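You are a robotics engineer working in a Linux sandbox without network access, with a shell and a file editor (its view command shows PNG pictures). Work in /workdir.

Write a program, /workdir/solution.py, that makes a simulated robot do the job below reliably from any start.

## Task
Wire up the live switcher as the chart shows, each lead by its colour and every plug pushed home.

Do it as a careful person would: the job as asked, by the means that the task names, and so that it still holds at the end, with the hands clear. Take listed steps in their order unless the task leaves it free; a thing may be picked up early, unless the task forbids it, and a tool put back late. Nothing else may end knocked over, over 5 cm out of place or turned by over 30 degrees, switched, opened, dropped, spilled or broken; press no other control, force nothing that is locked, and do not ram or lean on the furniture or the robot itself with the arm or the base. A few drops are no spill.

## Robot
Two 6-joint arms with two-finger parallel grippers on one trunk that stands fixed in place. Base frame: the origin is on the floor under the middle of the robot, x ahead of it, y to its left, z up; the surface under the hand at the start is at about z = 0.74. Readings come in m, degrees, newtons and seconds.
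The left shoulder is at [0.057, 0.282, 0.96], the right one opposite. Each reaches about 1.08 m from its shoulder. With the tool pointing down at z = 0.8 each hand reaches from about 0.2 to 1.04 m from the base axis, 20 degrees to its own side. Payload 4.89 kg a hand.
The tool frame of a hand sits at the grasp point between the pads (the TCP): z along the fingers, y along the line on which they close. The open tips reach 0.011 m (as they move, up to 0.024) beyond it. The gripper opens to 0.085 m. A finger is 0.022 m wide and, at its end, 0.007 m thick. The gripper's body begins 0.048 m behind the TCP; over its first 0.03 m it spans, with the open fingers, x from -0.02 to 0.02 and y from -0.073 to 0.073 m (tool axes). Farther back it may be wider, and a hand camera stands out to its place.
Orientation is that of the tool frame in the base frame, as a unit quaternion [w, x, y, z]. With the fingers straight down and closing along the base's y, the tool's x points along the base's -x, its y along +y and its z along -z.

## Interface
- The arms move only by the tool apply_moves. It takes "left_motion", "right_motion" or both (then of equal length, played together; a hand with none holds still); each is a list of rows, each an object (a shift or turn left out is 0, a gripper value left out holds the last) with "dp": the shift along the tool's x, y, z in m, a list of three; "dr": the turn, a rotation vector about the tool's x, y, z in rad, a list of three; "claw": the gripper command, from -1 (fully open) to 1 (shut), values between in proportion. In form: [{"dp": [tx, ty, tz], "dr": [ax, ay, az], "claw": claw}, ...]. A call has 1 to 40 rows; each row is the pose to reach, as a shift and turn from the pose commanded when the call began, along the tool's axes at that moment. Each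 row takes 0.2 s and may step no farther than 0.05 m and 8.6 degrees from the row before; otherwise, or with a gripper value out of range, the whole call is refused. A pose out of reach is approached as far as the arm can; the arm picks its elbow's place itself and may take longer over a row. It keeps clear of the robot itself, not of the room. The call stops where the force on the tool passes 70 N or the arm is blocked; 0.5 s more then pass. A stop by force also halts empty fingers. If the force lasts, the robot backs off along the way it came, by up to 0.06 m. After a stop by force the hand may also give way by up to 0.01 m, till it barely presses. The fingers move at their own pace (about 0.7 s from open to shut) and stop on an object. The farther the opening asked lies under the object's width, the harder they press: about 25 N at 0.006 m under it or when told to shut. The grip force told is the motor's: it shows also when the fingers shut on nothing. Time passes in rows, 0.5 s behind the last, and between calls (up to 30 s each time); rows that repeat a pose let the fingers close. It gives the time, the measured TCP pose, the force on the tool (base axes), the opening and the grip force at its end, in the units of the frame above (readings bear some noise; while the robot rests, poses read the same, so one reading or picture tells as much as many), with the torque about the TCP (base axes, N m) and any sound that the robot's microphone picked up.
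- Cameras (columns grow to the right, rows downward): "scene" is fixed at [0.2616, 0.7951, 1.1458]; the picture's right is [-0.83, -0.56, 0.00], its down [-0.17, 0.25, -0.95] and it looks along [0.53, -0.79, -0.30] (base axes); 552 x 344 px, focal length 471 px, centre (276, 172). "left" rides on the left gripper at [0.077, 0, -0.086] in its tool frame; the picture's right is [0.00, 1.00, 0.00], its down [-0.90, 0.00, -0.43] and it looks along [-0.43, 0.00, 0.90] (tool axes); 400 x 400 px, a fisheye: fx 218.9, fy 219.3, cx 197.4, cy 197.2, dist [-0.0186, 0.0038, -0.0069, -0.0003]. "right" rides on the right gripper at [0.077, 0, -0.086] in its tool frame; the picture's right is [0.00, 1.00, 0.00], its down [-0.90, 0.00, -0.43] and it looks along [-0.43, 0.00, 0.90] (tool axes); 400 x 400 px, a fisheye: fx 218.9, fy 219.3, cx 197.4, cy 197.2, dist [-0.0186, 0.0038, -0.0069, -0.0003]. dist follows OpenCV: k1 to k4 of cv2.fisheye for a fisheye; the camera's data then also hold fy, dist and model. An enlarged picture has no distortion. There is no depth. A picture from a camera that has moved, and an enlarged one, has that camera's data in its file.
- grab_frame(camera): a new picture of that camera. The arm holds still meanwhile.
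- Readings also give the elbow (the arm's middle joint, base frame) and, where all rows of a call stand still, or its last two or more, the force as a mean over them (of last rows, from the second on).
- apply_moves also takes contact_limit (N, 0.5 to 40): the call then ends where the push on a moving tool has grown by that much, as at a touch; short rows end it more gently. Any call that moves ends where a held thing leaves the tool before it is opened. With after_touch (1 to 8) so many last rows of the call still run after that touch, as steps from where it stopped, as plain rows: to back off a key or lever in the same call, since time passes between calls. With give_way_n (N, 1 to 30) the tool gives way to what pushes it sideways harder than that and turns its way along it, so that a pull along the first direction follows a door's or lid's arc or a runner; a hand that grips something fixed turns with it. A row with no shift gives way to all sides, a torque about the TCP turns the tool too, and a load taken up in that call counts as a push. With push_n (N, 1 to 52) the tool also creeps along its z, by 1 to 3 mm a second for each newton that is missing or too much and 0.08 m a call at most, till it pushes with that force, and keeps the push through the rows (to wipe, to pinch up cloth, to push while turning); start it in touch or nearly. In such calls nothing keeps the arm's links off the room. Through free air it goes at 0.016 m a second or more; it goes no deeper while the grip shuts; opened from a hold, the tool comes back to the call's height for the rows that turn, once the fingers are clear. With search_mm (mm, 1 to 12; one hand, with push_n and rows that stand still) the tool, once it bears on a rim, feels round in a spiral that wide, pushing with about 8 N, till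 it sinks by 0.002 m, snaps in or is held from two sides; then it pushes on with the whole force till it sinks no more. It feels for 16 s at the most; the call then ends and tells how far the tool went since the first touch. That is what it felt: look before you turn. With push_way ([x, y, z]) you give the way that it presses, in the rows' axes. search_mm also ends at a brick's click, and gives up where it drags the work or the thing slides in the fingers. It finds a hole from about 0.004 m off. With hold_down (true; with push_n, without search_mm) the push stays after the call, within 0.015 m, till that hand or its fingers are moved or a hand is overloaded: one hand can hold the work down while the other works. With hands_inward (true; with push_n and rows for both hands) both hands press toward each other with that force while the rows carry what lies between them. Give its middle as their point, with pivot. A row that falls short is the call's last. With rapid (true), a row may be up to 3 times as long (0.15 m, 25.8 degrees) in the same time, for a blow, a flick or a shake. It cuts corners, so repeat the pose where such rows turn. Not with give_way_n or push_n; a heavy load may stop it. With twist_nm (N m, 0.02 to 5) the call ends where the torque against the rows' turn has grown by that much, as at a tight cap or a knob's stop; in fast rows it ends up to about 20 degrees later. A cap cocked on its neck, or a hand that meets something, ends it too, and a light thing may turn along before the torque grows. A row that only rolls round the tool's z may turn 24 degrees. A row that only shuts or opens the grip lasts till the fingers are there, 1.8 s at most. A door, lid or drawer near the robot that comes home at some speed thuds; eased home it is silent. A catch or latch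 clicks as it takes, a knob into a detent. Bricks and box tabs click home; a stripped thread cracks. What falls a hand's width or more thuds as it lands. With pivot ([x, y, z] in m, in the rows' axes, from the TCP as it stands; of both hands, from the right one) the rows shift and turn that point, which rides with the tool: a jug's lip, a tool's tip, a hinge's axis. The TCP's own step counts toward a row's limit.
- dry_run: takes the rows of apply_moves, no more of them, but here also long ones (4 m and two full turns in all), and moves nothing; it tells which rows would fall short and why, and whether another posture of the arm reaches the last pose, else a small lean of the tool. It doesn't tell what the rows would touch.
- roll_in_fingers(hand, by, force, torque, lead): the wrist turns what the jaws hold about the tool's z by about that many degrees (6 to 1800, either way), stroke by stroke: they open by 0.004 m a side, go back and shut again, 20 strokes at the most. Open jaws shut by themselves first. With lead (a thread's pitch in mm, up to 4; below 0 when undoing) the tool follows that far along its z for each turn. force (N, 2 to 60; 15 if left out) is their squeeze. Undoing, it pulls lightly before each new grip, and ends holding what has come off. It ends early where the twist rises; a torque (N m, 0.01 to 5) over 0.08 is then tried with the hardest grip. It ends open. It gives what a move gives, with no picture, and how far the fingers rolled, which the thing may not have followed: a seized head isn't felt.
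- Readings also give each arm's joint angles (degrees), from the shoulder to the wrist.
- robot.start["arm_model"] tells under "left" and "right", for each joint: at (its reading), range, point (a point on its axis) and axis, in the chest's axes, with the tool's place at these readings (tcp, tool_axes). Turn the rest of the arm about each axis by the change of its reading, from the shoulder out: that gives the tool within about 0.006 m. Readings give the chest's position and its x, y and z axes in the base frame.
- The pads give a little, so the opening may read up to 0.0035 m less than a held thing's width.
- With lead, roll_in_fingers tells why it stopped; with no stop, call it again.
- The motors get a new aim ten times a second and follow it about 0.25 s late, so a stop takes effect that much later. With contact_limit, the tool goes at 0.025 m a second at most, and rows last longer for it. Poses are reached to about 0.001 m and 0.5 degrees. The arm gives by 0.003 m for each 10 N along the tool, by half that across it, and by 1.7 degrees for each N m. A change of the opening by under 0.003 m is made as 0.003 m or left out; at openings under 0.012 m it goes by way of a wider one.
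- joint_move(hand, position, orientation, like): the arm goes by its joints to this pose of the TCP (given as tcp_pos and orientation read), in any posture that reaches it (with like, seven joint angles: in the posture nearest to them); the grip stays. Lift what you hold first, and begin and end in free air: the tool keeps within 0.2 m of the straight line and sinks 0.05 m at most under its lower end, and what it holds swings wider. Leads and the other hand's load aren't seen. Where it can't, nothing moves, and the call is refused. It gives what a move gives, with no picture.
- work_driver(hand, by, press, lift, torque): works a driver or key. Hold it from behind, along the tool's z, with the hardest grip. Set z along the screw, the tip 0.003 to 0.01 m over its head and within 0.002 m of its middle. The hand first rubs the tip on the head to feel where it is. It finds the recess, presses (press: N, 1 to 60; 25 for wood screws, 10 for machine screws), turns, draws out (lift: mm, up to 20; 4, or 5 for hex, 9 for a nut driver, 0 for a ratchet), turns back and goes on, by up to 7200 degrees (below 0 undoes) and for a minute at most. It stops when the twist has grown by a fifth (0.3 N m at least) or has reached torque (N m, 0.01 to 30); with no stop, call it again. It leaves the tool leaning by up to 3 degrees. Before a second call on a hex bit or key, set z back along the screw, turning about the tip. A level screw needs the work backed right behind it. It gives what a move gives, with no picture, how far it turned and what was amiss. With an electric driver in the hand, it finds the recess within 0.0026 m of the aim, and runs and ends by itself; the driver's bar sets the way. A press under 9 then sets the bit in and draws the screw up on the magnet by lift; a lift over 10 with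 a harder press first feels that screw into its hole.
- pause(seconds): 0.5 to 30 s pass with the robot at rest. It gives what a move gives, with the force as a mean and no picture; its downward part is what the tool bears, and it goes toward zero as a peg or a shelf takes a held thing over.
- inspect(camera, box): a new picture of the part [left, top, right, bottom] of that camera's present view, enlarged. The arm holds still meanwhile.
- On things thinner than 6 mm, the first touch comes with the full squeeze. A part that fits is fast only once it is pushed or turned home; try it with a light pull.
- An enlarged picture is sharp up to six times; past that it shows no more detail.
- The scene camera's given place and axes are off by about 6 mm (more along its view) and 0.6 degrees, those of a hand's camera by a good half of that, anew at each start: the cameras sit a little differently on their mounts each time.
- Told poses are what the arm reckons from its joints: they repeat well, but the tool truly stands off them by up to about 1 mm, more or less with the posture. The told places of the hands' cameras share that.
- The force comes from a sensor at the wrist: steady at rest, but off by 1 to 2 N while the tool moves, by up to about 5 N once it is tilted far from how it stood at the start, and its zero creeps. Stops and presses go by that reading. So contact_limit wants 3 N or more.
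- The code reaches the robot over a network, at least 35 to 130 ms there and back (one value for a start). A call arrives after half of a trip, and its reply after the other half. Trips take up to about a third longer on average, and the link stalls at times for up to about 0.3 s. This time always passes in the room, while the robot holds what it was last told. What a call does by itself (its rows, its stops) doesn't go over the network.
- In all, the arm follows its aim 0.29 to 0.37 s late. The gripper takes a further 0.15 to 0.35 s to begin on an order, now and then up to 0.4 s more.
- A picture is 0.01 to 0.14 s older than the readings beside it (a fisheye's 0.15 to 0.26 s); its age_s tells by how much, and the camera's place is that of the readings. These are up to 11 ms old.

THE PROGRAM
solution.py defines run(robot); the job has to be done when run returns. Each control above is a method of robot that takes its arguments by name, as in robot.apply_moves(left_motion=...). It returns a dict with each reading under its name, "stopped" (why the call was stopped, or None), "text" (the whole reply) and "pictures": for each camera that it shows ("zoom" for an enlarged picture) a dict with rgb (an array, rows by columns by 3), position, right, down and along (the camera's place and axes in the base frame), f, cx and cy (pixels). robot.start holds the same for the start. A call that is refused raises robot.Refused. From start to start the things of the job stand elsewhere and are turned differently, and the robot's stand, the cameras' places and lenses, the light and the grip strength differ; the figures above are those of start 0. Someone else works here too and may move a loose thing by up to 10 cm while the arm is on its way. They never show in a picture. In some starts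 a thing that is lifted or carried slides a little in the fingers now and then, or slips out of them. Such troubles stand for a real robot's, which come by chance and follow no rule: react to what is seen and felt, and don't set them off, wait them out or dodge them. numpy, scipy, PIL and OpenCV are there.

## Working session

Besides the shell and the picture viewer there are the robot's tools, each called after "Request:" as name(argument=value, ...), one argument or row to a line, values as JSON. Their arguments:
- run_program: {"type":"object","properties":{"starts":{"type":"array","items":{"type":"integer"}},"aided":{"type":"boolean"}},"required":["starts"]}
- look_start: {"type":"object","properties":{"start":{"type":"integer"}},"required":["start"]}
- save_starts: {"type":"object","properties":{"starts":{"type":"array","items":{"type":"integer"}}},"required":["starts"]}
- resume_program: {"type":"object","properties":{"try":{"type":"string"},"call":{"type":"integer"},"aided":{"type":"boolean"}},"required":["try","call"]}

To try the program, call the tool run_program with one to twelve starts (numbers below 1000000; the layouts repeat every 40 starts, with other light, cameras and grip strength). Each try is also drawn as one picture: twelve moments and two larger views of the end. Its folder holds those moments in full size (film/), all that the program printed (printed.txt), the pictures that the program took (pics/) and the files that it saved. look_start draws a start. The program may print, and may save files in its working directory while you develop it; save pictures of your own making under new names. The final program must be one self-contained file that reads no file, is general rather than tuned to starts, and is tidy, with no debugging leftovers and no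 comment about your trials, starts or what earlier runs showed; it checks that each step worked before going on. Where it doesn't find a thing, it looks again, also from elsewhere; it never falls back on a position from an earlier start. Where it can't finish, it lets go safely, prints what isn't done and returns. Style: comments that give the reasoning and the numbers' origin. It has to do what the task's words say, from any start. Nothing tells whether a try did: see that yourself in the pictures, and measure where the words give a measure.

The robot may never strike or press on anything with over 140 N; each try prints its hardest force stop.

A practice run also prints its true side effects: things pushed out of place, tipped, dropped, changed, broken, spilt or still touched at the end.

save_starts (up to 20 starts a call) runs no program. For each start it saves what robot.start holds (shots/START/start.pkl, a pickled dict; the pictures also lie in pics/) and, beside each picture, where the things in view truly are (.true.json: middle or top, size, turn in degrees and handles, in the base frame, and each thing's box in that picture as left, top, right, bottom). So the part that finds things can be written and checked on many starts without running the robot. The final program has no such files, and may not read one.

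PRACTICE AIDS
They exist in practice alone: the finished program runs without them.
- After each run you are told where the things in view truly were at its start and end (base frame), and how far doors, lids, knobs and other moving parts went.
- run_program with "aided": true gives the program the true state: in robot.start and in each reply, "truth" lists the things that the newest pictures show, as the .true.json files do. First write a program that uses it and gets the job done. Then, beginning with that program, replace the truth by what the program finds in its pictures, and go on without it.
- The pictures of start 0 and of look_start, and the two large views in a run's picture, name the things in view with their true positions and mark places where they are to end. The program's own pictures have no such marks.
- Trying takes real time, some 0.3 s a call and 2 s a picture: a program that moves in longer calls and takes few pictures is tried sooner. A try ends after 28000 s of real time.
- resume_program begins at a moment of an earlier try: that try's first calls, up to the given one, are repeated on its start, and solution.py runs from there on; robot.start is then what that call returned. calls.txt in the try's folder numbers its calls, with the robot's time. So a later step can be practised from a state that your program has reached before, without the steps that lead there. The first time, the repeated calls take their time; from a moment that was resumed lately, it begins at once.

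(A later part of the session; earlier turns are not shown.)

View /workdir/v/a.png

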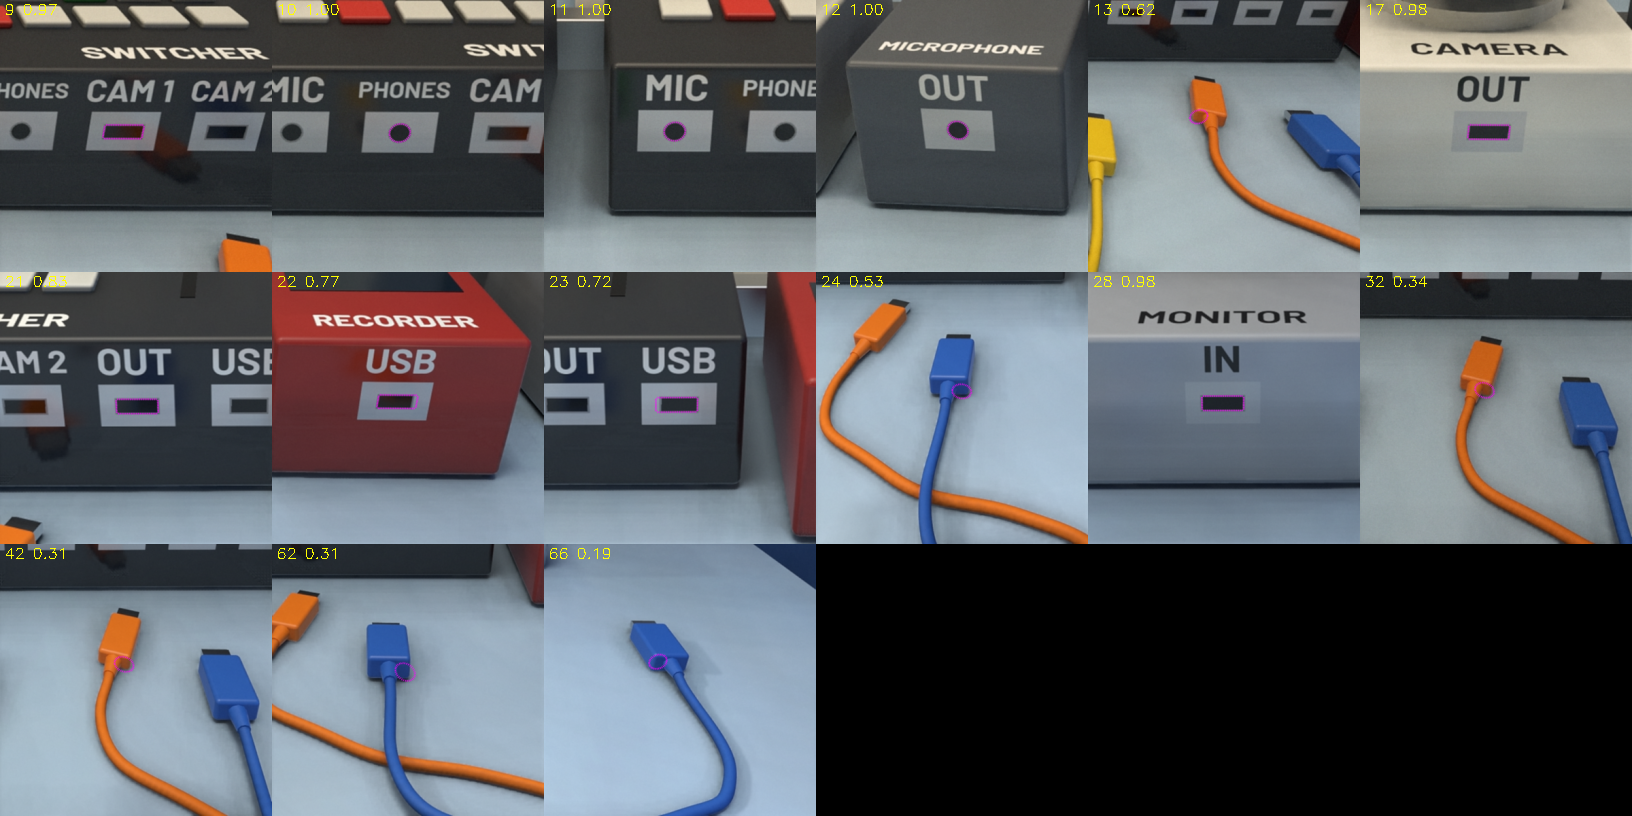

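```bash
cd /workdir && ls && wc -l src/*.py && cat src/10_geom.py src/20_things.py
```

```text
build.py
data.py
dbg.py
dev
ed.py
g1.py
lib0.py
log.txt
mont.py
off.pkl
patches.pkl
pics
runs
shots
sm.py
solution.py
src
src_016
src_old
start0
sv.py
t1.py
t10.py
t11.py
t12.py
t13.py
t14.py
t15.py
t16.py
t17.py
t18.py
t19.py
t2.py
t3.py
t4.py
t5.py
t6.py
t7.py
t8.py
t9.py
v
  181 src/10_geom.py
  263 src/20_things.py
   66 src/30_sockets.py
   82 src/40_reading.py
  104 src/50_hand.py
  520 src/60_job.py
 1216 total
import itertools
import re
from collections import Counter
from contextlib import suppress
from dataclasses import dataclass

import cv2
import numpy as np
from scipy import ndimage
from scipy.spatial.transform import Rotation

UP = np.array([0.0, 0.0, 1.0])


# ---------------------------------------------------------------- geometry

def turn(axis, degrees):
    return Rotation.from_euler(axis, degrees, degrees=True).as_matrix()


def heading(degrees):
    return turn("z", degrees)[:, 0]


def tool_axes(yaw, lean):
    """Fingers down and closing across `yaw`, their tips swung ahead by `lean`."""
    return turn("z", yaw) @ turn("y", -lean) @ np.diag([-1.0, 1.0, -1.0])


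class Pose:
    """A frame: origin p, axes in the columns of R."""

    def __init__(self, p, R=np.eye(3)):
        self.p, self.R = np.array(p, float), np.array(R, float)

    def __call__(self, points):
        return np.asarray(points) @ self.R.T + self.p

    def __mul__(self, other):
        return Pose(self(other.p), self.R @ other.R)

    def inverse(self):
        return Pose(-self.R.T @ self.p, self.R.T)

    def shifted(self, by):
        return Pose(self.p + by, self.R)

    def nudged(self, six):
        """Shifted and turned along its own axes."""
        return self * Pose(six[:3], Rotation.from_rotvec(six[3:6]).as_matrix())

    @property
    def yaw(self):
        return np.degrees(np.arctan2(self.R[1, 0], self.R[0, 0]))


def gap_between(a, b):
    """Distance (m) and angle (degrees) from one pose to another."""
    return np.linalg.norm(a.p - b.p), np.degrees(Rotation.from_matrix(a.R.T @ b.R).magnitude())


def grid(*ranges):
    """All combinations of the given coordinates; the last axis holds the point."""
    return np.stack(np.meshgrid(*ranges, indexing="ij"), -1).squeeze()


class View:
    """A picture with its camera. `shift` corrects the told place of the camera."""

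    def __init__(self, picture, shift=0.0, desk_colour=None):
        self.rgb, self.desk_colour = picture["rgb"].astype(np.float32), desk_colour
        self.place = np.array(picture["position"]) + shift
        self.axes = np.array([picture[k] for k in ("right", "down", "along")])
        self.focal = np.array([picture["f"], picture.get("fy", picture["f"])])
        self.centre = np.array([picture["cx"], picture["cy"]]) - 0.5    # pixel middles are whole
        self.dist = picture["dist"] if picture.get("model") == "fisheye" else None

    @property
    def pose(self):
        return Pose(self.place, Rotation.from_matrix(self.axes.T).as_matrix())

    def project(self, points):
        seen = (np.asarray(points) - self.place) @ self.axes.T
        if self.dist is None:
            return self.centre + self.focal * seen[..., :2] / np.maximum(seen[..., 2:], 1e-3)
        radius = np.linalg.norm(seen[..., :2], axis=-1, keepdims=True) + 1e-9
        angle = np.arctan2(radius, seen[..., 2:])
        bent = angle * (1 + sum(k * angle ** (2 * i + 2) for i, k in enumerate(self.dist)))
        return self.centre + self.focal * seen[..., :2] * bent / radius

    def ray(self, pixel):
        """Direction of sight through pixels of an enlarged (undistorted) picture."""
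        return (np.asarray(pixel) - self.centre) / self.focal @ self.axes[:2] + self.axes[2]

    def on_level(self, pixel, z):
        ray = self.ray(pixel)
        return self.place + ray * (z - self.place[2]) / ray[..., 2:]

    def scale(self, point):
        """Pixels per metre at a point."""
        return self.focal[0] / ((point - self.place) @ self.axes[2])

    def shows(self, pixels):
        return np.all((pixels >= 0) & (pixels <= np.array(self.rgb.shape[1::-1]) - 1), axis=-1)

    def look_up(self, image, points):
        return sample(image, self.project(points))


def sample(image, pixels):
    """Bilinear values at pixel positions; the border's value outside the image."""
    where = [pixels[..., 1], pixels[..., 0]]
    if image.ndim == 2:
        return ndimage.map_coordinates(image, where, order=1, mode="nearest")
    return np.stack([sample(image[..., c], pixels) for c in range(image.shape[2])], -1)


def blur(image, sigma):
    return cv2.GaussianBlur(image, (0, 0), sigma)


# ---------------------------------------------------------------- fitting outlines

def edge_offsets(image, pixels, normals, reach):
    """Where along each normal the image falls most steeply, and by how much it falls."""
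    steps = np.arange(-reach - 3, reach + 3.01, 0.5)
    tangents = normals[:, ::-1] * [1, -1]
    line = pixels[:, None] + steps[:, None] * normals[:, None]
    profile = np.mean([sample(image, line + k * tangents[:, None]) for k in (-1.5, 0, 1.5)], 0)
    slope = -ndimage.gaussian_filter1d(profile, 2.0, axis=1, order=1, mode="nearest")
    # Of two like edges the one nearer to the expected place wins.
    best = 6 + np.argmax((slope * (1 - 0.4 * (steps / (reach + 3)) ** 2))[:, 6:-6], axis=1)
    rows = np.arange(len(pixels))
    before, at, after = (slope[rows, best + k] for k in (-1, 0, 1))
    between = np.clip(0.5 * (after - before) / np.maximum(2 * at - before - after, 1e-9), -1, 1)
    fall = profile[rows, best - 6] - profile[rows, best + 6]
    return steps[best] + 0.5 * between, np.where((at >= before) & (at >= after), fall, 0)


def fit_pose(view, image, outline, guess, spread, reaches, least_fall):
    """Moves a model until its outline lies on the edges in `image`.

    `outline(view, pose)` gives points of the model and the picture directions in which the image
    should fall there. `spread` is how far the guess may be off, in the model's own axes (3 x m,
    3 x rad); `reaches` (m) are the shrinking distances within which edges are sought. Gives the
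    pose and the share of the outline that lies on an edge.
    """
    scale, x, share = view.scale(guess.p), np.zeros(6), 0.0
    for reach in reaches:
        points, normals = outline(view, guess.nudged(x))
        pixels = view.project(guess.nudged(x)(points))
        offsets, fall = edge_offsets(image, pixels, normals, max(reach * scale, 2.0))
        good = (fall > least_fall) & view.shows(pixels)
        if good.sum() < 8:
            return guess.nudged(x), 0.0
        edges = pixels + offsets[:, None] * normals

        def misses(six):
            return np.sum((view.project(guess.nudged(six)(points)) - edges) * normals, 1)[good]

        tolerance = max(reach * scale / 4, 0.6)
        slopes = np.stack([(misses(x + d) - misses(x)) / 1e-5 for d in 1e-5 * np.eye(6)], 1)
        for _ in range(5):
            miss = misses(x)
            # Neighbouring points err alike, so each counts as if it were three tolerances unsure.
            weight = 1 / (1 + (miss / tolerance) ** 2) ** 2 / (3 * tolerance) ** 2
            prior = 1 / np.square(spread)
            x = x - np.linalg.solve(slopes.T * weight @ slopes + np.diag(prior),
                                    slopes.T @ (weight * miss) + prior * x)
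        share = np.sum(np.abs(misses(x)) < max(1.2, 0.0004 * scale)) / len(points)
    return guess.nudged(x), share


def along_segments(view, pose, starts, ends, spacing):
    """Points on line segments of a model, with their directions turned a quarter in the picture."""
    points, normals = [], []
    for a, b, along in zip(starts, ends, view.project(pose(ends)) - view.project(pose(starts))):
        count = max(1, round(np.linalg.norm(b - a) / spacing))
        points.append(a + (np.arange(count)[:, None] + 0.5) / count * (b - a))
        normals.append(np.tile([along[1], -along[0]] / (np.linalg.norm(along) + 1e-9), (count, 1)))
    return np.vstack(points), np.vstack(normals)


# ---------------------------------------------------------------- the kit

@dataclass(frozen=True)
class Kind:
    """Sizes (m) of one kind of plug and of its hole, as measured in enlarged pictures."""
    width: float
    height: float
    length: float       # of the coloured body; a plug's frame sits in its middle, x to the tip
    tip: float          # the metal part, which goes in whole
    hole: tuple
    round: bool = False

    @property
    def nose(self):
        return self.length / 2 + self.tip


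HDMI = Kind(0.020, 0.012, 0.032, 0.009, (0.0152, 0.0057))
USB = Kind(0.017, 0.010, 0.032, 0.009, (0.0132, 0.0057))
JACK = Kind(0.014, 0.014, 0.033, 0.029, (0.00755, 0.00755), round=True)
BOOT = 0.010                    # the cone between a plug's body and its cord
CORD = 0.005                    # thick
DESK = 0.74                     # as told
SOCKET_HEIGHT = 0.040           # above the desk
SOCKET_PITCH = 0.042            # on the switcher

# The words that the kit can carry. Which socket goes to which, and by what colour, is read anew.
PORTS = {"MIC": JACK, "PHONES": JACK, "CAM 1": HDMI, "CAM 2": HDMI, "OUT": HDMI, "USB": USB}
LABELS = [*PORTS, "IN"]
# A small device has one socket, in the middle of its face: (kind, label, width of the face).
DEVICES = {"CAMERA OUT": (HDMI, "OUT", 0.13), "MICROPHONE OUT": (JACK, "OUT", 0.085),
           "MONITOR IN": (HDMI, "IN", 0.13), "RECORDER USB": (USB, "USB", 0.10)}

# A lead's hue is its direction in the plane of (log red/green, log blue/green) once the desk's
# own colour is divided out: (direction, half width in degrees, least strength that counts).
HUES = {"yellow": (-76, 17, 0.30), "orange": (-44, 17, 0.38),
        "green": (-133, 32, 0.20), "blue": (125, 40, 0.17)}


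def tint(rgb, desk_colour, colour):
    """How strongly each pixel has a lead's colour; 1 is the least that counts."""
    direction, half_width, least = HUES[colour]
    level = np.log(blur(rgb, 0.7) / desk_colour + 0.15)       # the offset quiets dark, noisy pixels
    red, blue = level[..., 0] - level[..., 1], level[..., 2] - level[..., 1]
    off = np.abs((np.degrees(np.arctan2(blue, red)) - direction + 180) % 360 - 180)
    return np.hypot(red, blue) / least * np.clip((half_width + 5 - off) / 10, 0, 1)


def lead_tint(view, *colours):
    """1 where a pixel surely shows a lead of one of these colours, 0 where it doesn't."""
    strongest = np.max([tint(view.rgb, view.desk_colour, colour) for colour in colours], 0)
    return np.clip(2 * strongest - 1.5, 0, 1)


def ring(x, half_y, half_z, count=24):
    angle = np.linspace(0, 2 * np.pi, count, endpoint=False)
    return np.stack([np.full(count, x), half_y * np.cos(angle), half_z * np.sin(angle)], 1)


def body_points(kind):
    """Points whose hull is a plug's body. Its edges are rounded by about 1.6 mm."""
    rounding = 0.0016
    ball = rounding * np.vstack([ring(np.sin(a), np.cos(a), np.cos(a), 12) for a in np.radians(range(-90, 91, 30))])
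    half = np.array([kind.length, kind.width, kind.height]) / 2 - rounding
    if kind.round:
        core = np.vstack([ring(side * half[0], half[1], half[2]) for side in (-1, 1)])
    else:
        core = grid([-1, 1], [-1, 1], [-1, 1]).reshape(-1, 3) * half
    return (core[:, None] + ball).reshape(-1, 3)


def boot_points(kind, margin=0.0):
    back = -kind.length / 2
    return np.vstack([ring(back, 0.004 + margin, 0.004 + margin),
                      ring(back - BOOT - 5 * margin, 0.003 + margin, 0.003 + margin)])


def hull(view, pose, points):
    """The points on a convex part's outline, in the order that makes normals point outward."""
    pixels = view.project(pose(points)).astype(np.float32)
    return points[cv2.convexHull(pixels, returnPoints=False).ravel()]


def inside(pixels, polygon):
    polygon = polygon.astype(np.float32)
    return np.array([cv2.pointPolygonTest(polygon, (float(u), float(v)), False) > 0
                     for u, v in pixels])


def plug_outline(kind):
    """The outline of body and boot, without the stretches where one runs into the other."""
    body, boot, cord = body_points(kind), boot_points(kind), boot_points(kind, 0.0012)

    def outline(view, pose):
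        def rim(part, cover):
            corners = hull(view, pose, part)
            points, normals = along_segments(view, pose, corners, np.roll(corners, -1, 0), 0.001)
            free = ~inside(view.project(pose(points)), view.project(pose(hull(view, pose, cover))))
            return points[free], normals[free]

        points, normals = rim(body, cord)
        more, more_normals = rim(boot, body * 1.1)
        flank = np.abs(more[:, 0] + kind.length / 2 + BOOT / 2) < 0.45 * BOOT
        return np.vstack([points, more[flank]]), np.vstack([normals, more_normals[flank]])

    return outline


# ---------------------------------------------------------------- where a hand's camera sits

def pad_outline(gap):
    """The far edge and the tip edge of both pads' inner faces, in the open tool's frame."""
    starts, ends = [], []
    for side in (-1, 1):
        y = side * gap / 2
        for a, b in (([-0.011, y, -0.018], [-0.011, y, 0.006]), ([-0.006, y, 0.011], [0.006, y, 0.011])):
            starts.append(b if side < 0 else a)
            ends.append(a if side < 0 else b)
    return lambda view, pose: along_segments(view, pose, np.array(starts), np.array(ends), 0.0007)


def camera_offset(view, tool, gap):
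    """The camera's true place less its told one (tool axes), from the dark pads over the desk."""
    darkness = -np.log(blur(view.rgb.mean(2), 0.8) + 40)
    outline = pad_outline(gap)
    points, normals = outline(view, tool)
    steps = np.arange(-0.013, 0.0131, 0.001)        # well over three times the mounts' stated scatter
    shifts = grid(steps, steps, steps).reshape(-1, 3)
    pixels = view.project(tool(points + shifts[:, None]))
    fall = sample(darkness, pixels - 2.5 * normals) - sample(darkness, pixels + 2.5 * normals)
    guess = tool * Pose(shifts[np.argmax(np.clip(fall, -0.2, 0.4).sum(1))])
    found, share = fit_pose(view, -view.rgb.mean(2), outline, guess, [0.003] * 3 + [1e-6] * 3,
                            (0.001, 0.0006, 0.0004), 12)
    return -tool.inverse()(found.p), share


# ---------------------------------------------------------------- finding plugs and cords

CELL = 0.0015           # of the maps of the desk; about one pixel of a hand's camera at 0.3 m


def desk_map(view, height):
    """The places that a hand's camera overlooks, and which of them are in its picture."""
    places = grid(view.place[0] + np.arange(-0.15, 0.36, CELL),
                  view.place[1] + np.arange(-0.36, 0.36, CELL), [DESK + height])
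    return places, view.shows(view.project(places))


def strip_mean(field, yaw, length, aside, width):
    """A map's mean over a strip that runs along `yaw`, `aside` of each cell."""
    along, across, _ = np.moveaxis(CELL * grid(np.arange(-18, 19), np.arange(-18, 19), [0]) @ turn("z", yaw), -1, 0)
    mask = np.float32((np.abs(along) < length / 2) & (np.abs(across - aside) < width / 2))
    return cv2.filter2D(np.float32(field), -1, mask / mask.sum())


def plug_spots(view, colour, kind):
    """Where a lead swells to a plug's size, with bare desk on both sides; the clearest first."""
    places, shown = desk_map(view, kind.height / 2)
    lead = np.where(shown, np.clip(view.look_up(tint(view.rgb, view.desk_colour, colour), places) - 0.6, 0, 1), 1)
    score = 0.0
    for yaw in range(0, 180, 15):
        flanks = [strip_mean(lead, yaw, 0.9 * kind.length, side * 0.3 * kind.width, 0.004) for side in (-1, 1)]
        beside = [strip_mean(lead, yaw, 0.9 * kind.length, side * (kind.width / 2 + 0.008), 0.005) for side in (-1, 1)]
        score = np.maximum(score, np.minimum(*flanks) - np.maximum(*beside))
    score = blur(score, 1.0)
    peaks = (score == ndimage.maximum_filter(score, 25)) & (score > 0.5) & shown     # a cord scores 0.4
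    return places[peaks][np.argsort(-score[peaks])]


def other_leads(view, colour):
    return lead_tint(view, *set(HUES) - {colour})


def cord_spots(view, colour):
    """Stretches of a cord with nothing else between or under the fingers, as poses with x along the cord."""
    places, shown = desk_map(view, CORD / 2)
    cord = np.where(shown, view.look_up(lead_tint(view, colour), places), 0)
    others = np.where(shown, view.look_up(other_leads(view, colour), places), 1)
    yaws = np.arange(-90, 90, 10)
    scores = np.array([strip_mean(cord, yaw, 0.026, 0, 0.004) - 8 * strip_mean(others, yaw, 0.03, 0, 0.034)
                       - 2 * np.maximum(*(strip_mean(cord, yaw, 0.026, side * 0.012, 0.011) for side in (-1, 1)))
                       for yaw in yaws])
    score = blur(scores.max(0), 0.8)
    peaks = (score == ndimage.maximum_filter(score, 5)) & (score > 0.5)
    return [Pose(place, turn("z", yaw)) for place, yaw in zip(places[peaks], yaws[scores.argmax(0)[peaks]])]


def outline_contrast(view, coloured, outline, pose, shifts):
    """For each shift of a plug, how much more coloured the picture is inside its outline than outside."""
    points, normals = (part[::2] for part in outline(view, pose))
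    pixels, band = view.project(pose(points) + shifts[:, None]), 0.0014 * view.scale(pose.p) * normals
    return np.mean(sample(coloured, pixels - band) - sample(coloured, pixels + band), 1)


def fit_plug(view, colour, kind, outline, guess, spread):
    """Refines a plug's pose. Edges are sought in a measure of colour that is linear in the light,
    so that blur doesn't move them, and capped, so that shading on the plug makes none."""
    direction, level = np.radians(HUES[colour][0]), view.rgb / view.desk_colour
    chroma = level @ [np.cos(direction), -np.cos(direction) - np.sin(direction), np.sin(direction)]
    full = np.percentile(view.look_up(chroma, guess(0.6 * body_points(kind))), 70)
    if full < 0.03:
        return guess, 0.0
    return fit_pose(view, np.minimum(chroma / full, 0.7), outline, guess, spread,
                    (0.003, 0.002, 0.001, 0.0006, 0.0004), 0.08)


def find_plug(view, colour, kind, near, yaws=range(0, 360, 8)):
    """The pose of a plug within 0.012 m of a place, and the share of its outline that is seen."""
    coloured, outline, trials = blur(lead_tint(view, colour), 1.0), plug_outline(kind), []
    steps = np.arange(-0.012, 0.0121, 0.0015)
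    shifts = grid(steps, steps, [0.0]).reshape(-1, 3)

    def corded(pose):           # which end is which: the colour goes on behind the body, not before it
        reach = kind.length / 2 + np.array([0.008, 0.012, 0.016])
        ends = view.look_up(coloured, pose(grid(np.r_[-reach, reach], [-0.002, 0, 0.002], [0.0]))).max(1)
        return ends[:3].mean() - ends[3:].mean()

    for yaw in yaws:
        pose = Pose(near, turn("z", yaw))
        score = outline_contrast(view, coloured, outline, pose, shifts)
        pose = pose.shifted(shifts[score.argmax()])
        if score.max() > 0.3 and corded(pose) > -0.2:
            trials.append((score.max(), pose))
    guesses = [pose for _, pose in sorted(trials, key=lambda trial: -trial[0])[:3]]
    free = np.array([1, 1, 1, 1e-5 if kind.round else 1, 1, 1])     # a round plug's roll doesn't show
    fits = [fit_plug(view, colour, kind, outline, pose, free * [0.004, 0.004, 0.002, 0.1, 0.06, 0.15])
            for pose in guesses]
    best = max(fits, key=lambda fit: fit[1], default=(Pose(near), 0.0))
    if fits and best[1] < 0.75:     # it may hang on a cord, higher and aslant
        sight = (view.place - near) / (view.place - near)[2]
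        for higher, roll, pitch in itertools.product((0.005, 0.012), (0,) if kind.round else (-0.5, 0, 0.5), (0, 0.3)):
            guess = guesses[0].shifted(higher * sight).nudged([0, 0, 0, roll, pitch, 0])
            pose, share = fit_plug(view, colour, kind, outline, guess, free * [0.005, 0.005, 0.005, 0.3, 0.2, 0.2])
            fits.append((pose, share - 0.1))
    return max(fits, key=lambda fit: fit[1], default=best)


def held_plug(view, colour, kind, tool, grasped):
    """A plug's pose in the tool's frame. Between the pads it can only slide and tip."""
    def ends(view, pose):       # the flanks lie in the pads' shadow
        points, normals = whole(view, pose)
        lit = np.abs(points[:, 0]) > kind.length / 2 - 0.004
        return points[lit], normals[lit]

    def merit(fit):             # the distance from the camera shows least, so a slip has to be plain
        distance, angle = gap_between(start, fit[0])
        return fit[1] - 15 * distance - 0.01 * angle

    coloured, whole, start = blur(lead_tint(view, colour), 1.0), plug_outline(kind), tool * grasped
    spread = [0.003, 0.0007, 0.003, 1e-6 if kind.round else 0.01, 0.06, 0.015]
    fits = [fit_plug(view, colour, kind, ends, start, spread)]
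    if fits[0][1] < 0.85:
        sight = (start.p - view.place) / np.linalg.norm(start.p - view.place)
        shifts = np.arange(-0.014, 0.0141, 0.0007)[:, None] * np.cross(sight, tool.R[:, 1])
        for tipped in np.radians(np.arange(-30, 31, 5)):
            for farther in (-0.004, 0, 0.004):
                guess = start.nudged([0, 0, 0, 0, tipped, 0]).shifted(farther * sight)
                guess = guess.shifted(shifts[outline_contrast(view, coloured, ends, guess, shifts).argmax()])
                fits.append(fit_plug(view, colour, kind, ends, guess, spread))
    pose, share = max(fits, key=merit)
    return tool.inverse() * pose, share
```

```bash
cd /workdir && cat src/30_sockets.py src/50_hand.py
```

```text
# ---------------------------------------------------------------- finding sockets
# A socket's frame sits in the mouth of its hole, x pointing in.

def hole_rim(kind, grown=0.0):
    """Corners of a hole's rim, in order round it."""
    half_y, half_z = np.array(kind.hole) / 2 + grown
    if kind.round:
        return ring(0.0, half_y, half_z, 16)
    return np.array([[0, half_y, half_z], [0, -half_y, half_z], [0, -half_y, -half_z], [0, half_y, -half_z]])


def hole_outline(kind):
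    rim = hole_rim(kind)
    return lambda view, pose: along_segments(view, pose, rim, np.roll(rim, -1, 0), 0.0007)


def hole_contrast(view, kind, places, yaw=0.0):
    """How much lighter (log) than the hole each half of the plate is, if a socket were at each place."""
    light = np.log(blur(view.rgb.mean(2), max(0.6, 0.0005 * view.scale(places.reshape(-1, 3).mean(0)))) + 8)

    def levels(points):
        return view.look_up(light, places[..., None, :] + points @ turn("z", yaw).T)

    hole = levels(np.vstack([hole_rim(kind, -0.0018), [0, 0, 0]])).max(-1)
    frame = hole_rim(kind, 0.0026)
    frame = frame if kind.round else np.vstack([frame, (frame + np.roll(frame, 1, 0)) / 2])
    return np.array([levels(frame[side * frame[:, 1] > -1e-6]).min(-1) - hole for side in (-1, 1)])


def socket_spots(view):
    """Dark holes in light plates at socket height: (contrast, place, kind), the clearest first."""
    places = grid(view.place[0] + np.arange(0.14, 0.5, 0.0015),
                  view.place[1] + np.arange(-0.15, 0.15, 0.001), [DESK + SOCKET_HEIGHT])
    kinds = (HDMI, JACK)                # at this distance a USB hole looks like an HDMI one
    contrasts = np.array([hole_contrast(view, kind, places).min(0) for kind in kinds])
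    best = contrasts.max(0) * view.shows(view.project(places))
    peaks = (best == ndimage.maximum_filter(best, 19)) & (best > 0.15)
    spots = zip(best[peaks], places[peaks], [kinds[k] for k in contrasts.argmax(0)[peaks]])
    return sorted(spots, key=lambda spot: -spot[0])


def face_yaw(view, place):
    """The turn of a device's face: that at which its level edges line up best."""
    light = np.log(blur(view.rgb.mean(2), 0.8) + 20)
    face = grid([0.0], np.arange(-0.034, 0.0341, 0.001), np.arange(-SOCKET_HEIGHT - 0.004, 0.034, 0.0004))
    yaws = np.arange(-30, 30.1, 0.5)
    sharpness = [np.sum(np.diff(view.look_up(light, Pose(place, turn("z", yaw))(face)).mean(0)) ** 2)
                 for yaw in yaws]
    return yaws[np.argmax(ndimage.gaussian_filter1d(sharpness, 1.5))]


def fit_socket(view, kind, guess, within):
    """The pose of the socket near a guess, and the share of its rim that is seen there."""
    steps = np.arange(-within, within + 1e-4, 0.0007)
    places = guess(grid(1.5 * steps, steps, [0.0]))
    halves = hole_contrast(view, kind, places, guess.yaw)
    contrast = 0.7 * halves.max(0) + 0.3 * halves.min(0)        # a finger may hide one side
    if contrast.max() < 0.1:
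        return guess, 0.0
    guess = Pose(places.reshape(-1, 3)[contrast.argmax()], guess.R)
    light = view.rgb.mean(2)
    plate = np.median(view.look_up(light, guess(hole_rim(kind, 0.0026))))
    return fit_pose(view, -np.minimum(light / plate, 1.2), hole_outline(kind), guess,
                    [0.005, 0.005, 1e-6, 1e-6, 1e-6, 1e-6], (0.0015, 0.001, 0.0006), 0.06)


# ---------------------------------------------------------------- a hand with its camera

FULL_OPENING = 0.085


class Trouble(Exception):
    """A step did not work; the message says what was seen or felt."""


class SocketMoved(Trouble):
    pass


class Hand:
    def __init__(self, robot, side):
        self.robot, self.side = robot, side
        self.outward = 1 if side == "left" else -1
        self.shut, self.heard = False, set()
        self.take(robot.start)
        # The start's picture and pose tell where any point falls in this camera at any later pose.
        self.lens, self.lens_pose = View(robot.start["pictures"][side]), self.pose
        self.camera_shift, self.desk_colour = np.zeros(3), None

    def take(self, reply):
        w, x, y, z = reply[self.side + "_orientation"]
        self.pose = Pose(reply[self.side + "_tcp_pos"], Rotation.from_quat([x, y, z, w]).as_matrix())
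        self.gap, self.stopped = reply[self.side + "_finger_gap"], reply.get("stopped")
        for sounds in re.findall(r"heard:(.*)", reply.get("text", "")):
            self.heard.update(re.findall(r"\w+", sounds))

    def call(self, control, **arguments):
        try:
            return getattr(self.robot, control)(**arguments)
        except self.robot.Refused as refusal:
            raise Trouble(f"{control} was refused: {refusal}") from refusal

    def play(self, rows, **options):
        self.take(self.call("apply_moves", **{self.side + "_motion": rows}, **options))
        return not self.stopped

    def claw(self, opening):
        self.shut = opening == 0
        return {"claw": 1 - 2 * opening / FULL_OPENING}

    def grip(self, opening):
        self.play([self.claw(opening)] * 3)

    def move(self, *targets, opening=None, pace=0.035, **options):
        """Straight lines through the poses, `pace` metres a row; False if it was stopped."""
        path = [self.pose]
        for target in targets:
            start = path[-1]
            distance, angle = gap_between(start, target)
            spin = Rotation.from_matrix(start.R.T @ target.R).as_rotvec()
            count = int(max(distance / pace, angle / 7)) + 1        # a row may turn 8.6 degrees
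            path += [Pose(start.p + share * (target.p - start.p),
                          start.R @ Rotation.from_rotvec(share * spin).as_matrix())
                     for share in np.arange(1, count + 1) / count]
        grip = {} if opening is None else self.claw(opening)
        for first in range(1, len(path), 37):                       # a call takes 40 rows
            steps = [self.pose.inverse() * pose for pose in path[first:first + 37]]
            rows = [{"dp": step.p.tolist(), "dr": Rotation.from_matrix(step.R).as_rotvec().tolist(), **grip}
                    for step in steps]
            if not self.play(rows + rows[-1:] * 3, **options):      # the repeats let the arm settle
                return False
        return True

    def go(self, *targets, **options):
        """A move through what should be free air."""
        if not self.move(*targets, **options):
            raise Trouble(f"the {self.side} hand was {self.stopped.split(';')[0]}")
        if gap_between(self.pose, targets[-1])[0] > 0.002:
            self.take(self.call("pause", seconds=0.6))
            self.move(targets[-1], **options)
        distance, angle = gap_between(self.pose, targets[-1])
        if distance > 0.008 or angle > 4:
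            raise Trouble(f"the {self.side} hand fell short by {distance:.3f} m and {angle:.0f} degrees")

    def carry(self, *targets):
        """Slowly, and stopping before a caught cord drags a device along; the lightest goes at 6 N."""
        self.go(*targets, pace=0.01, contact_limit=6)

    def picture(self, control, name, **options):
        """A picture taken at rest: a fisheye's is 0.2 s older than the place told with it."""
        for _ in range(3):
            before = self.pose
            picture = self.call(control, camera=self.side, **options)["pictures"][name]
            self.pose = View(picture).pose * self.lens.pose.inverse() * self.lens_pose
            if gap_between(before, self.pose)[0] < 0.0004:
                break
        return View(picture, self.pose.R @ self.camera_shift, self.desk_colour)

    def look_around(self):
        return self.picture("grab_frame", self.side)

    def look(self, point, radius):
        """An enlarged picture of what lies within `radius` of a point."""
        point = (self.lens_pose * self.pose.inverse())(point - self.pose.R @ self.camera_shift)
        half = np.clip(self.lens.focal[0] * radius / np.linalg.norm(point - self.lens.place), 22, 130)
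        middle = np.clip(self.lens.project(point), half, np.array(self.lens.rgb.shape[1::-1]) - half)
        box = np.round(np.r_[middle - half, middle + half]).astype(int)
        return self.picture("inspect", "zoom", box=box.tolist())
```

```bash
cd /workdir && sed -n 1,300p src/60_job.py
```

```text
# ---------------------------------------------------------------- the job

TIP_REACH = 0.0238      # of the fingertips beyond the TCP, with the jaws 0.03 m open or less
LEAN = 15               # keeps the wrist back from the devices and shows plug and hole together
PLAY = 0.012            # of the open jaws round a plug: the gap to the next plug takes finger and half of this
MOST_YAW = 115          # degrees that the wrist turns to either side with the fingers down
MOST_TROUBLES = 24


@dataclass
class Socket:
    name: str
    kind: Kind
    pose: Pose
    half_width: float   # of the piece of face that belongs to it
    plugged: bool = False


def hand_points(opening):
    """The outside of fingers, body and camera in the tool's frame, as told and as pictures show it."""
    back = np.array([0, 0.01, 0.02, 0.03, 0.0375, 0.045, 0.051, 0.07, 0.087, 0.11, 0.15, 0.25])
    wide = np.r_[opening / 2 + np.array([7, 9, 11, 14, 16, 30, 32]) / 1000, 0.058, 0.064, 0.06, 0.045, 0.045]
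    deep = np.interp(back, [0.0375, 0.05, 0.09, 0.11], [0.011, 0.02, 0.02, 0.04])
    corners = grid([-1, 0, 1], [-1, -0.7, -0.4, 0.4, 0.7, 1], [0.0]).reshape(-1, 3)
    points = [corners * [x, y, 0] + [0, 0, TIP_REACH - z] for x, y, z in zip(deep, wide, back)]
    return np.vstack([*points, 0.022 * grid([-1, 1], [-1, 1], [-1, 1]).reshape(-1, 3) + [0.077, 0, -0.086]])


def gripping(place, yaw, lean=LEAN, tips_at=DESK):
    """The tool's pose with `place` (x, y) between the fingertips, their lowest edge at `tips_at`."""
    axes = tool_axes(yaw, lean)
    tcp = np.array([place[0], place[1], 0.0]) - (TIP_REACH - 0.003) * axes[:, 2]
    tcp[2] = tips_at + TIP_REACH * np.cos(np.radians(lean)) + 0.009 * np.sin(np.radians(abs(lean)))
    return Pose(tcp, axes)


class Job:
    def __init__(self, robot):
        self.hands = [Hand(robot, "left"), Hand(robot, "right")]
        self.sockets = {}           # by the name that the chart uses
        self.leads = {}             # colour: the names of its two sockets
        self.loose = []             # (pose, kind) of the plugs on the desk, as last seen
        self.tries = Counter()      # by socket name

    # ------------------------------------------------------------ getting about

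    def hand_for(self, y):
        return self.hands[0 if y > 0 else 1]

    @property
    def middle(self):
        """The middle of the switcher's row of sockets."""
        return np.mean([s.pose.p for s in self.sockets.values() if s.name not in DEVICES], 0)

    def home(self, hand):
        """High and to its own side, with half of the desk in view and the other hand's way free."""
        return Pose([self.middle[0] - 0.14, self.middle[1] + 0.25 * hand.outward, DESK + 0.22], tool_axes(0, LEAN))

    def route(self, start, target, height):
        """Up, back from the devices by half a hand's width, along them, and in and down again."""
        lane = min((socket.pose.p[0] for socket in self.sockets.values()), default=np.inf) - 0.07
        high = [Pose(np.maximum(pose.p, [-np.inf, -np.inf, DESK + height]), pose.R) for pose in (start, target)]
        back = [Pose(np.minimum(pose.p, [lane, np.inf, np.inf]), pose.R) for pose in high]
        return high[0], *back, high[1], target

    def travel(self, hand, target, opening=FULL_OPENING):
        """Takes an empty hand to a pose, with the other one out of its way."""
        other = self.hands[hand is self.hands[0]]
        if (other.pose.p[1] - target.p[1]) * other.outward < 0.3:
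            aside = Pose([0.6, target.p[1] + 0.36 * other.outward, DESK + 0.24], tool_axes(0, LEAN))
            other.go(*self.route(other.pose, aside, 0.11))
        hand.go(*self.route(hand.pose, target, 0.11), opening=opening)

    def obstacles(self):
        """Boxes that reach down to the desk: (pose, from x, to x, half width, top)."""
        for socket in self.sockets.values():
            # The cases end 0.033 m above their sockets; what stands on them keeps back from their edges.
            yield socket.pose, 0, 1, socket.half_width, 0.033
            if socket.name in DEVICES:
                yield socket.pose, 0.03, 1, socket.half_width - 0.02, 1
            if socket.plugged:      # the plug, and its cord for as far as that stands out stiffly
                yield socket.pose, -socket.kind.length - BOOT, 0, socket.kind.width / 2, socket.kind.height / 2
                yield socket.pose, -socket.kind.length - 0.045, 0, 0, CORD / 2

    def room_for(self, tool, opening, also=()):
        """The hand's least distance from the obstacles, on its way straight down to here."""
        points, room = tool(hand_points(opening)), np.inf
        for pose, front, back, half_width, top in [*self.obstacles(), *also]:
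            x, y, z = pose.inverse()(points).T
            room = min(room, np.max([front - x, x - back, np.abs(y) - half_width, z - top], 0).min())
        return room

    # ------------------------------------------------------------ looking the job over

    def calibrate(self, hand):
        """Finds how the camera sits on its mount, and what the desk's colour is to it."""
        best = 0.0
        for y in (0.25, 0.35, 0.18):
            hand.go(Pose([0.64, y * hand.outward, DESK + 0.12], tool_axes(0, 0)), opening=FULL_OPENING)
            view = hand.look(hand.pose.p, 0.055)
            offset, share = camera_offset(view, hand.pose, hand.gap)
            if share > best:
                best, hand.camera_shift = share, hand.camera_shift + offset
                patch = grid(np.arange(0.69, 0.78, 0.003), hand.pose.p[1] + np.arange(-0.05, 0.05, 0.003), [DESK])
                hand.desk_colour = np.median(view.look_up(view.rgb, patch).reshape(-1, 3), 0)
            if share > 0.6:
                return
        if best < 0.3:
            raise Trouble(f"the {hand.side} camera doesn't show its fingers clearly")

    def sockets_in_view(self, hand, found):
        """Adds the labelled holes ahead of a hand to `found` as (label, round, pose)."""
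        view = hand.look([hand.pose.p[0] + 0.18, hand.pose.p[1], DESK + 0.05], 0.2)
        for contrast, place, kind in socket_spots(view)[:14]:
            # Print on a device's top seems to stand in a wedge behind its hole.
            known = any(behind > -0.02 and abs(aside) < 0.02 + 0.7 * max(behind - 0.02, 0)
                        for behind, aside, _ in (place - pose.p for _, _, pose in found))
            if known or contrast < 0.2:
                continue
            close = hand.look(place, 0.05)
            pose, share = fit_socket(close, kind, Pose(place, turn("z", face_yaw(close, place))), 0.003)
            label = read_label(close, pose) if share > 0.5 else None
            if label:
                found.append((label, kind.round, pose))

    def name_sockets(self, found):
        """Holes that stand in a row are the switcher's; a lone one belongs to a small device."""
        for label, is_round, pose in found:
            in_row = any(0 < np.linalg.norm(other.p - pose.p) < 1.5 * SOCKET_PITCH for _, _, other in found)
            if in_row and label in PORTS and PORTS[label].round == is_round:
                yield Socket("SWITCHER " + label, PORTS[label], pose, 0.026)
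            for name, (kind, word, width) in DEVICES.items():
                if not in_row and word == label and kind.round == is_round:
                    yield Socket(name, kind, pose, width / 2)

    def find_sockets(self):
        """Looks along the row of devices, from other places again until every socket is known."""
        plugged = {name: socket for name, socket in self.sockets.items() if socket.plugged}
        found = [(None, None, socket.pose) for socket in plugged.values()]
        for x, sideways in ((0.68, (0.12, 0.38)), (0.70, (0.0, 0.25, 0.5)), (0.60, (0.06, 0.31, 0.56))):
            for hand in self.hands:
                for y in sideways:
                    self.travel(hand, Pose([x, y * hand.outward, DESK + 0.18], tool_axes(0, 38)))
                    self.sockets_in_view(hand, found)
            named = {socket.name: socket for socket in self.name_sockets(found)} | plugged
            self.sockets |= named
            if len(named) == len(PORTS) + len(DEVICES):
                return
        if all(name in DEVICES for name in self.sockets):
            raise Trouble("the switcher wasn't found")

    def read_chart(self):
        """The chart stands behind the switcher: a row is a device, a coloured bar and a port.

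        The microphone's neck may stand before some boxes; those are read from farther aside.
        """
        board, devices, ports = Pose(self.middle + [0.25, 0.04, 0.1], turn("y", 30)), {}, {}   # it leans back
        # The boxes' middles lie 0.12 m to either side of the bar's, and a little higher.
        columns = ((devices, 0.12, DEVICES), (ports, -0.12, ["SWITCHER " + port for port in PORTS]))
        for aside in (-0.03, -0.18, -0.32, 0.1, 0.34):
            hand, eye = self.hands[aside < 0], self.middle + [-0.12, aside, 0.25]
            self.travel(hand, Pose(eye, tool_axes(np.degrees(np.arctan2(0.04 - aside, 0.45)), 60)))
            view = hand.look(board.p, 0.28)
            for colour, (texts, offset, phrases) in itertools.product(HUES, columns):
                if not texts.get(colour):
                    box = chart_bar(view, board, colour) * Pose([0, offset, 0.01])
                    texts[colour] = read_box(hand.look(box.p, 0.115), box, colour, phrases)
            if all(devices.values()) and all(ports.values()):
                break
        for colour in filter(ports.get, HUES):
            kind = PORTS[ports[colour].removeprefix("SWITCHER ")]
            # A box that stayed hidden can only name a device that takes this plug and has no other row.
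            names = [devices[colour]] if devices[colour] else set(DEVICES) - set(devices.values())
            fitting = [name for name in names if DEVICES[name][0] is kind]
            if len(fitting) == 1:
                self.leads[colour] = (fitting[0], ports[colour])
                print(f"chart: {fitting[0]} - {colour} - {ports[colour]}")

    # ------------------------------------------------------------ choosing what to do next

    def ends(self, colour):
        """A lead's sockets, from right to left."""
        known = [self.sockets[name] for name in self.leads[colour] if name in self.sockets]
        return sorted(known, key=lambda socket: socket.pose.p[1])

    def open_ends(self, colour):
        return [socket for socket in self.ends(colour) if not socket.plugged]

    @property
    def unfinished(self):
        return [colour for colour in self.leads if self.open_ends(colour)]

    def on_free_desk(self, place):
        local = [(socket.pose.inverse()(place), socket.half_width) for socket in self.sockets.values()]
        return -0.26 < place[0] - self.middle[0] < 0.15 and all(x < 0 or abs(y) > half for (x, y, _), half in local)

    def survey(self):
        """The loose plugs by colour. Where one is missing, the fingers may hide it: look from elsewhere."""
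        lying = {colour: [] for colour in self.unfinished}

        def missing(colour):
            return len(lying[colour]) < len(self.open_ends(colour))

        for hand in self.hands:
            self.travel(hand, self.home(hand))
        for ahead, outward in ((0, 0), (0.03, 0.13), (-0.06, -0.1)):
            for hand in self.hands:
                if not any(map(missing, lying)):
                    return lying
                if outward:
                    self.travel(hand, self.home(hand).shifted([ahead, outward * hand.outward, 0]))
                view = hand.look_around()
                for colour in filter(missing, lying):
                    kind = self.ends(colour)[0].kind
                    for place in plug_spots(view, colour, kind)[:4]:
                        fresh = all(np.linalg.norm(place - plug.p) > 0.02 for plug in lying[colour])
                        if fresh and missing(colour) and self.on_free_desk(place):
                            plug, share = find_plug(hand.look(place, 0.05), colour, kind, place)
                            if share > 0.55:
                                lying[colour].append(plug)
        return lying

    def span(self, colour):
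        return self.ends(colour)[-1].pose.p[1] - self.ends(colour)[0].pose.p[1]

    def pair_up(self, lying):
        """(colour, socket, plug) for each open socket, with no lead crossing itself; None for an unseen plug."""
        for colour, plugs in lying.items():
            ends = self.open_ends(colour)
            plugs = sorted(plugs, key=lambda plug: plug.p[1]) + [None] * (len(ends) - len(plugs))
            if plugs[0] and not plugs[-1] and plugs[0].p[1] > ends[0].pose.p[1] + self.span(colour) / 2:
                plugs.reverse()
            yield from ((colour, socket, plug) for socket, plug in zip(ends, plugs))

    def choose(self, pairs):
        """The pair to do next. The weights, in metres of way, only rank the reasons against each other."""
        def out_of_reach():
            return {socket.name for _, socket, plug in pairs if plug and not self.plan_grasp(plug, socket.kind)}

        def cost(pair):
            colour, socket, plug = pair
            socket.plugged = True
            buried = out_of_reach() - stuck - {socket.name}
            socket.plugged = False
            other_stuck = bool(stuck & set(self.leads[colour])) and socket.name not in stuck
            return ((np.linalg.norm(plug.p - socket.pose.p) if plug else 0.4)
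                    + 2 * self.span(colour)             # long leads then pass round the short ones' loops
                    + 0.7 * len(buried)                 # plugs that would end up under this one
                    # A stiff cord pushes its other plug along, which does harm in the crowd at the switcher.
                    + 1.0 * (socket.name in DEVICES)
                    + 1.8 * other_stuck                 # drawing a plug clear is easier with both ends loose
                    + 0.15 * self.tries[socket.name])

        stuck = out_of_reach()
        return min(pairs, key=cost)

    # ------------------------------------------------------------ taking and moving a plug

    def plan_hand(self, place, yaw, opening):
        """The tool's pose with its fingers on the desk round a place, or None if it has no room there."""
        # Loose plugs are known exactly and give way, so they need no margin.
        neighbours = [(plug, 0.005 - kind.length / 2, kind.length / 2 - 0.005, kind.width / 2 - 0.005, 0)
                      for plug, kind in self.loose if np.linalg.norm((plug.p - place)[:2]) > 0.01]
        tools = (gripping(place, yaw, lean) for lean in (LEAN, 25, 35) if abs(yaw) < MOST_YAW)
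        return next((tool for tool in tools if self.room_for(tool, opening, neighbours) > 0.004), None)

    def plan_grasp(self, plug, kind):
        return self.plan_hand(plug([-0.002, 0, 0]), plug.yaw, kind.width + PLAY)

    def pinch(self, hand, tool, width, more=0.002):
        """Feels for the desk, or a cord on it, and shuts the jaws just above on a thing of this width."""
        hand.carry(tool.shifted(0.04 * UP))
        hand.move(tool.shifted(-0.003 * UP), pace=0.005, contact_limit=4)
        short = hand.pose.p[2] - tool.p[2]
        if short > CORD + 0.0015:
            raise Trouble(f"the fingers met something {short:.3f} m above the desk")
        hand.move(tool.shifted((short + 0.0012) * UP))
        hand.grip(0)
        if not -0.0035 < hand.gap - width < more:      # the pads give, so the opening reads short
            raise Trouble(f"the jaws shut to {hand.gap:.4f} m instead of {width:.4f} m")

    def pick(self, hand, colour, kind, plug):
        """Takes hold of a lying plug; gives its pose in the tool's frame."""
        self.travel(hand, self.plan_grasp(plug, kind).shifted(0.085 * UP), kind.width + PLAY)
        plug, share = find_plug(hand.look(plug.p, 0.055), colour, kind, plug.p)
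        tool = self.plan_grasp(plug, kind)
        if share < 0.5:
            raise Trouble(f"the {colour} plug isn't where it was")
        if tool is None:
            raise Trouble(f"there is no room for the fingers round the {colour} plug")
        self.pinch(hand, tool, kind.width)
        # Shutting has centred the plug and lined it up with the pads.
        held = hand.pose.inverse() * plug
        tipped = np.degrees(np.arctan2(held.R[2, 0], -held.R[0, 0]))
        return Pose(held.p * [1, 0, 1], turn("y", tipped) @ np.diag([-1.0, 1.0, -1.0]))

    def cord_hold(self, view, colour, near):
        """The stretch of a lying cord nearest to a place that a hand has room for, and the tool's pose there."""
```

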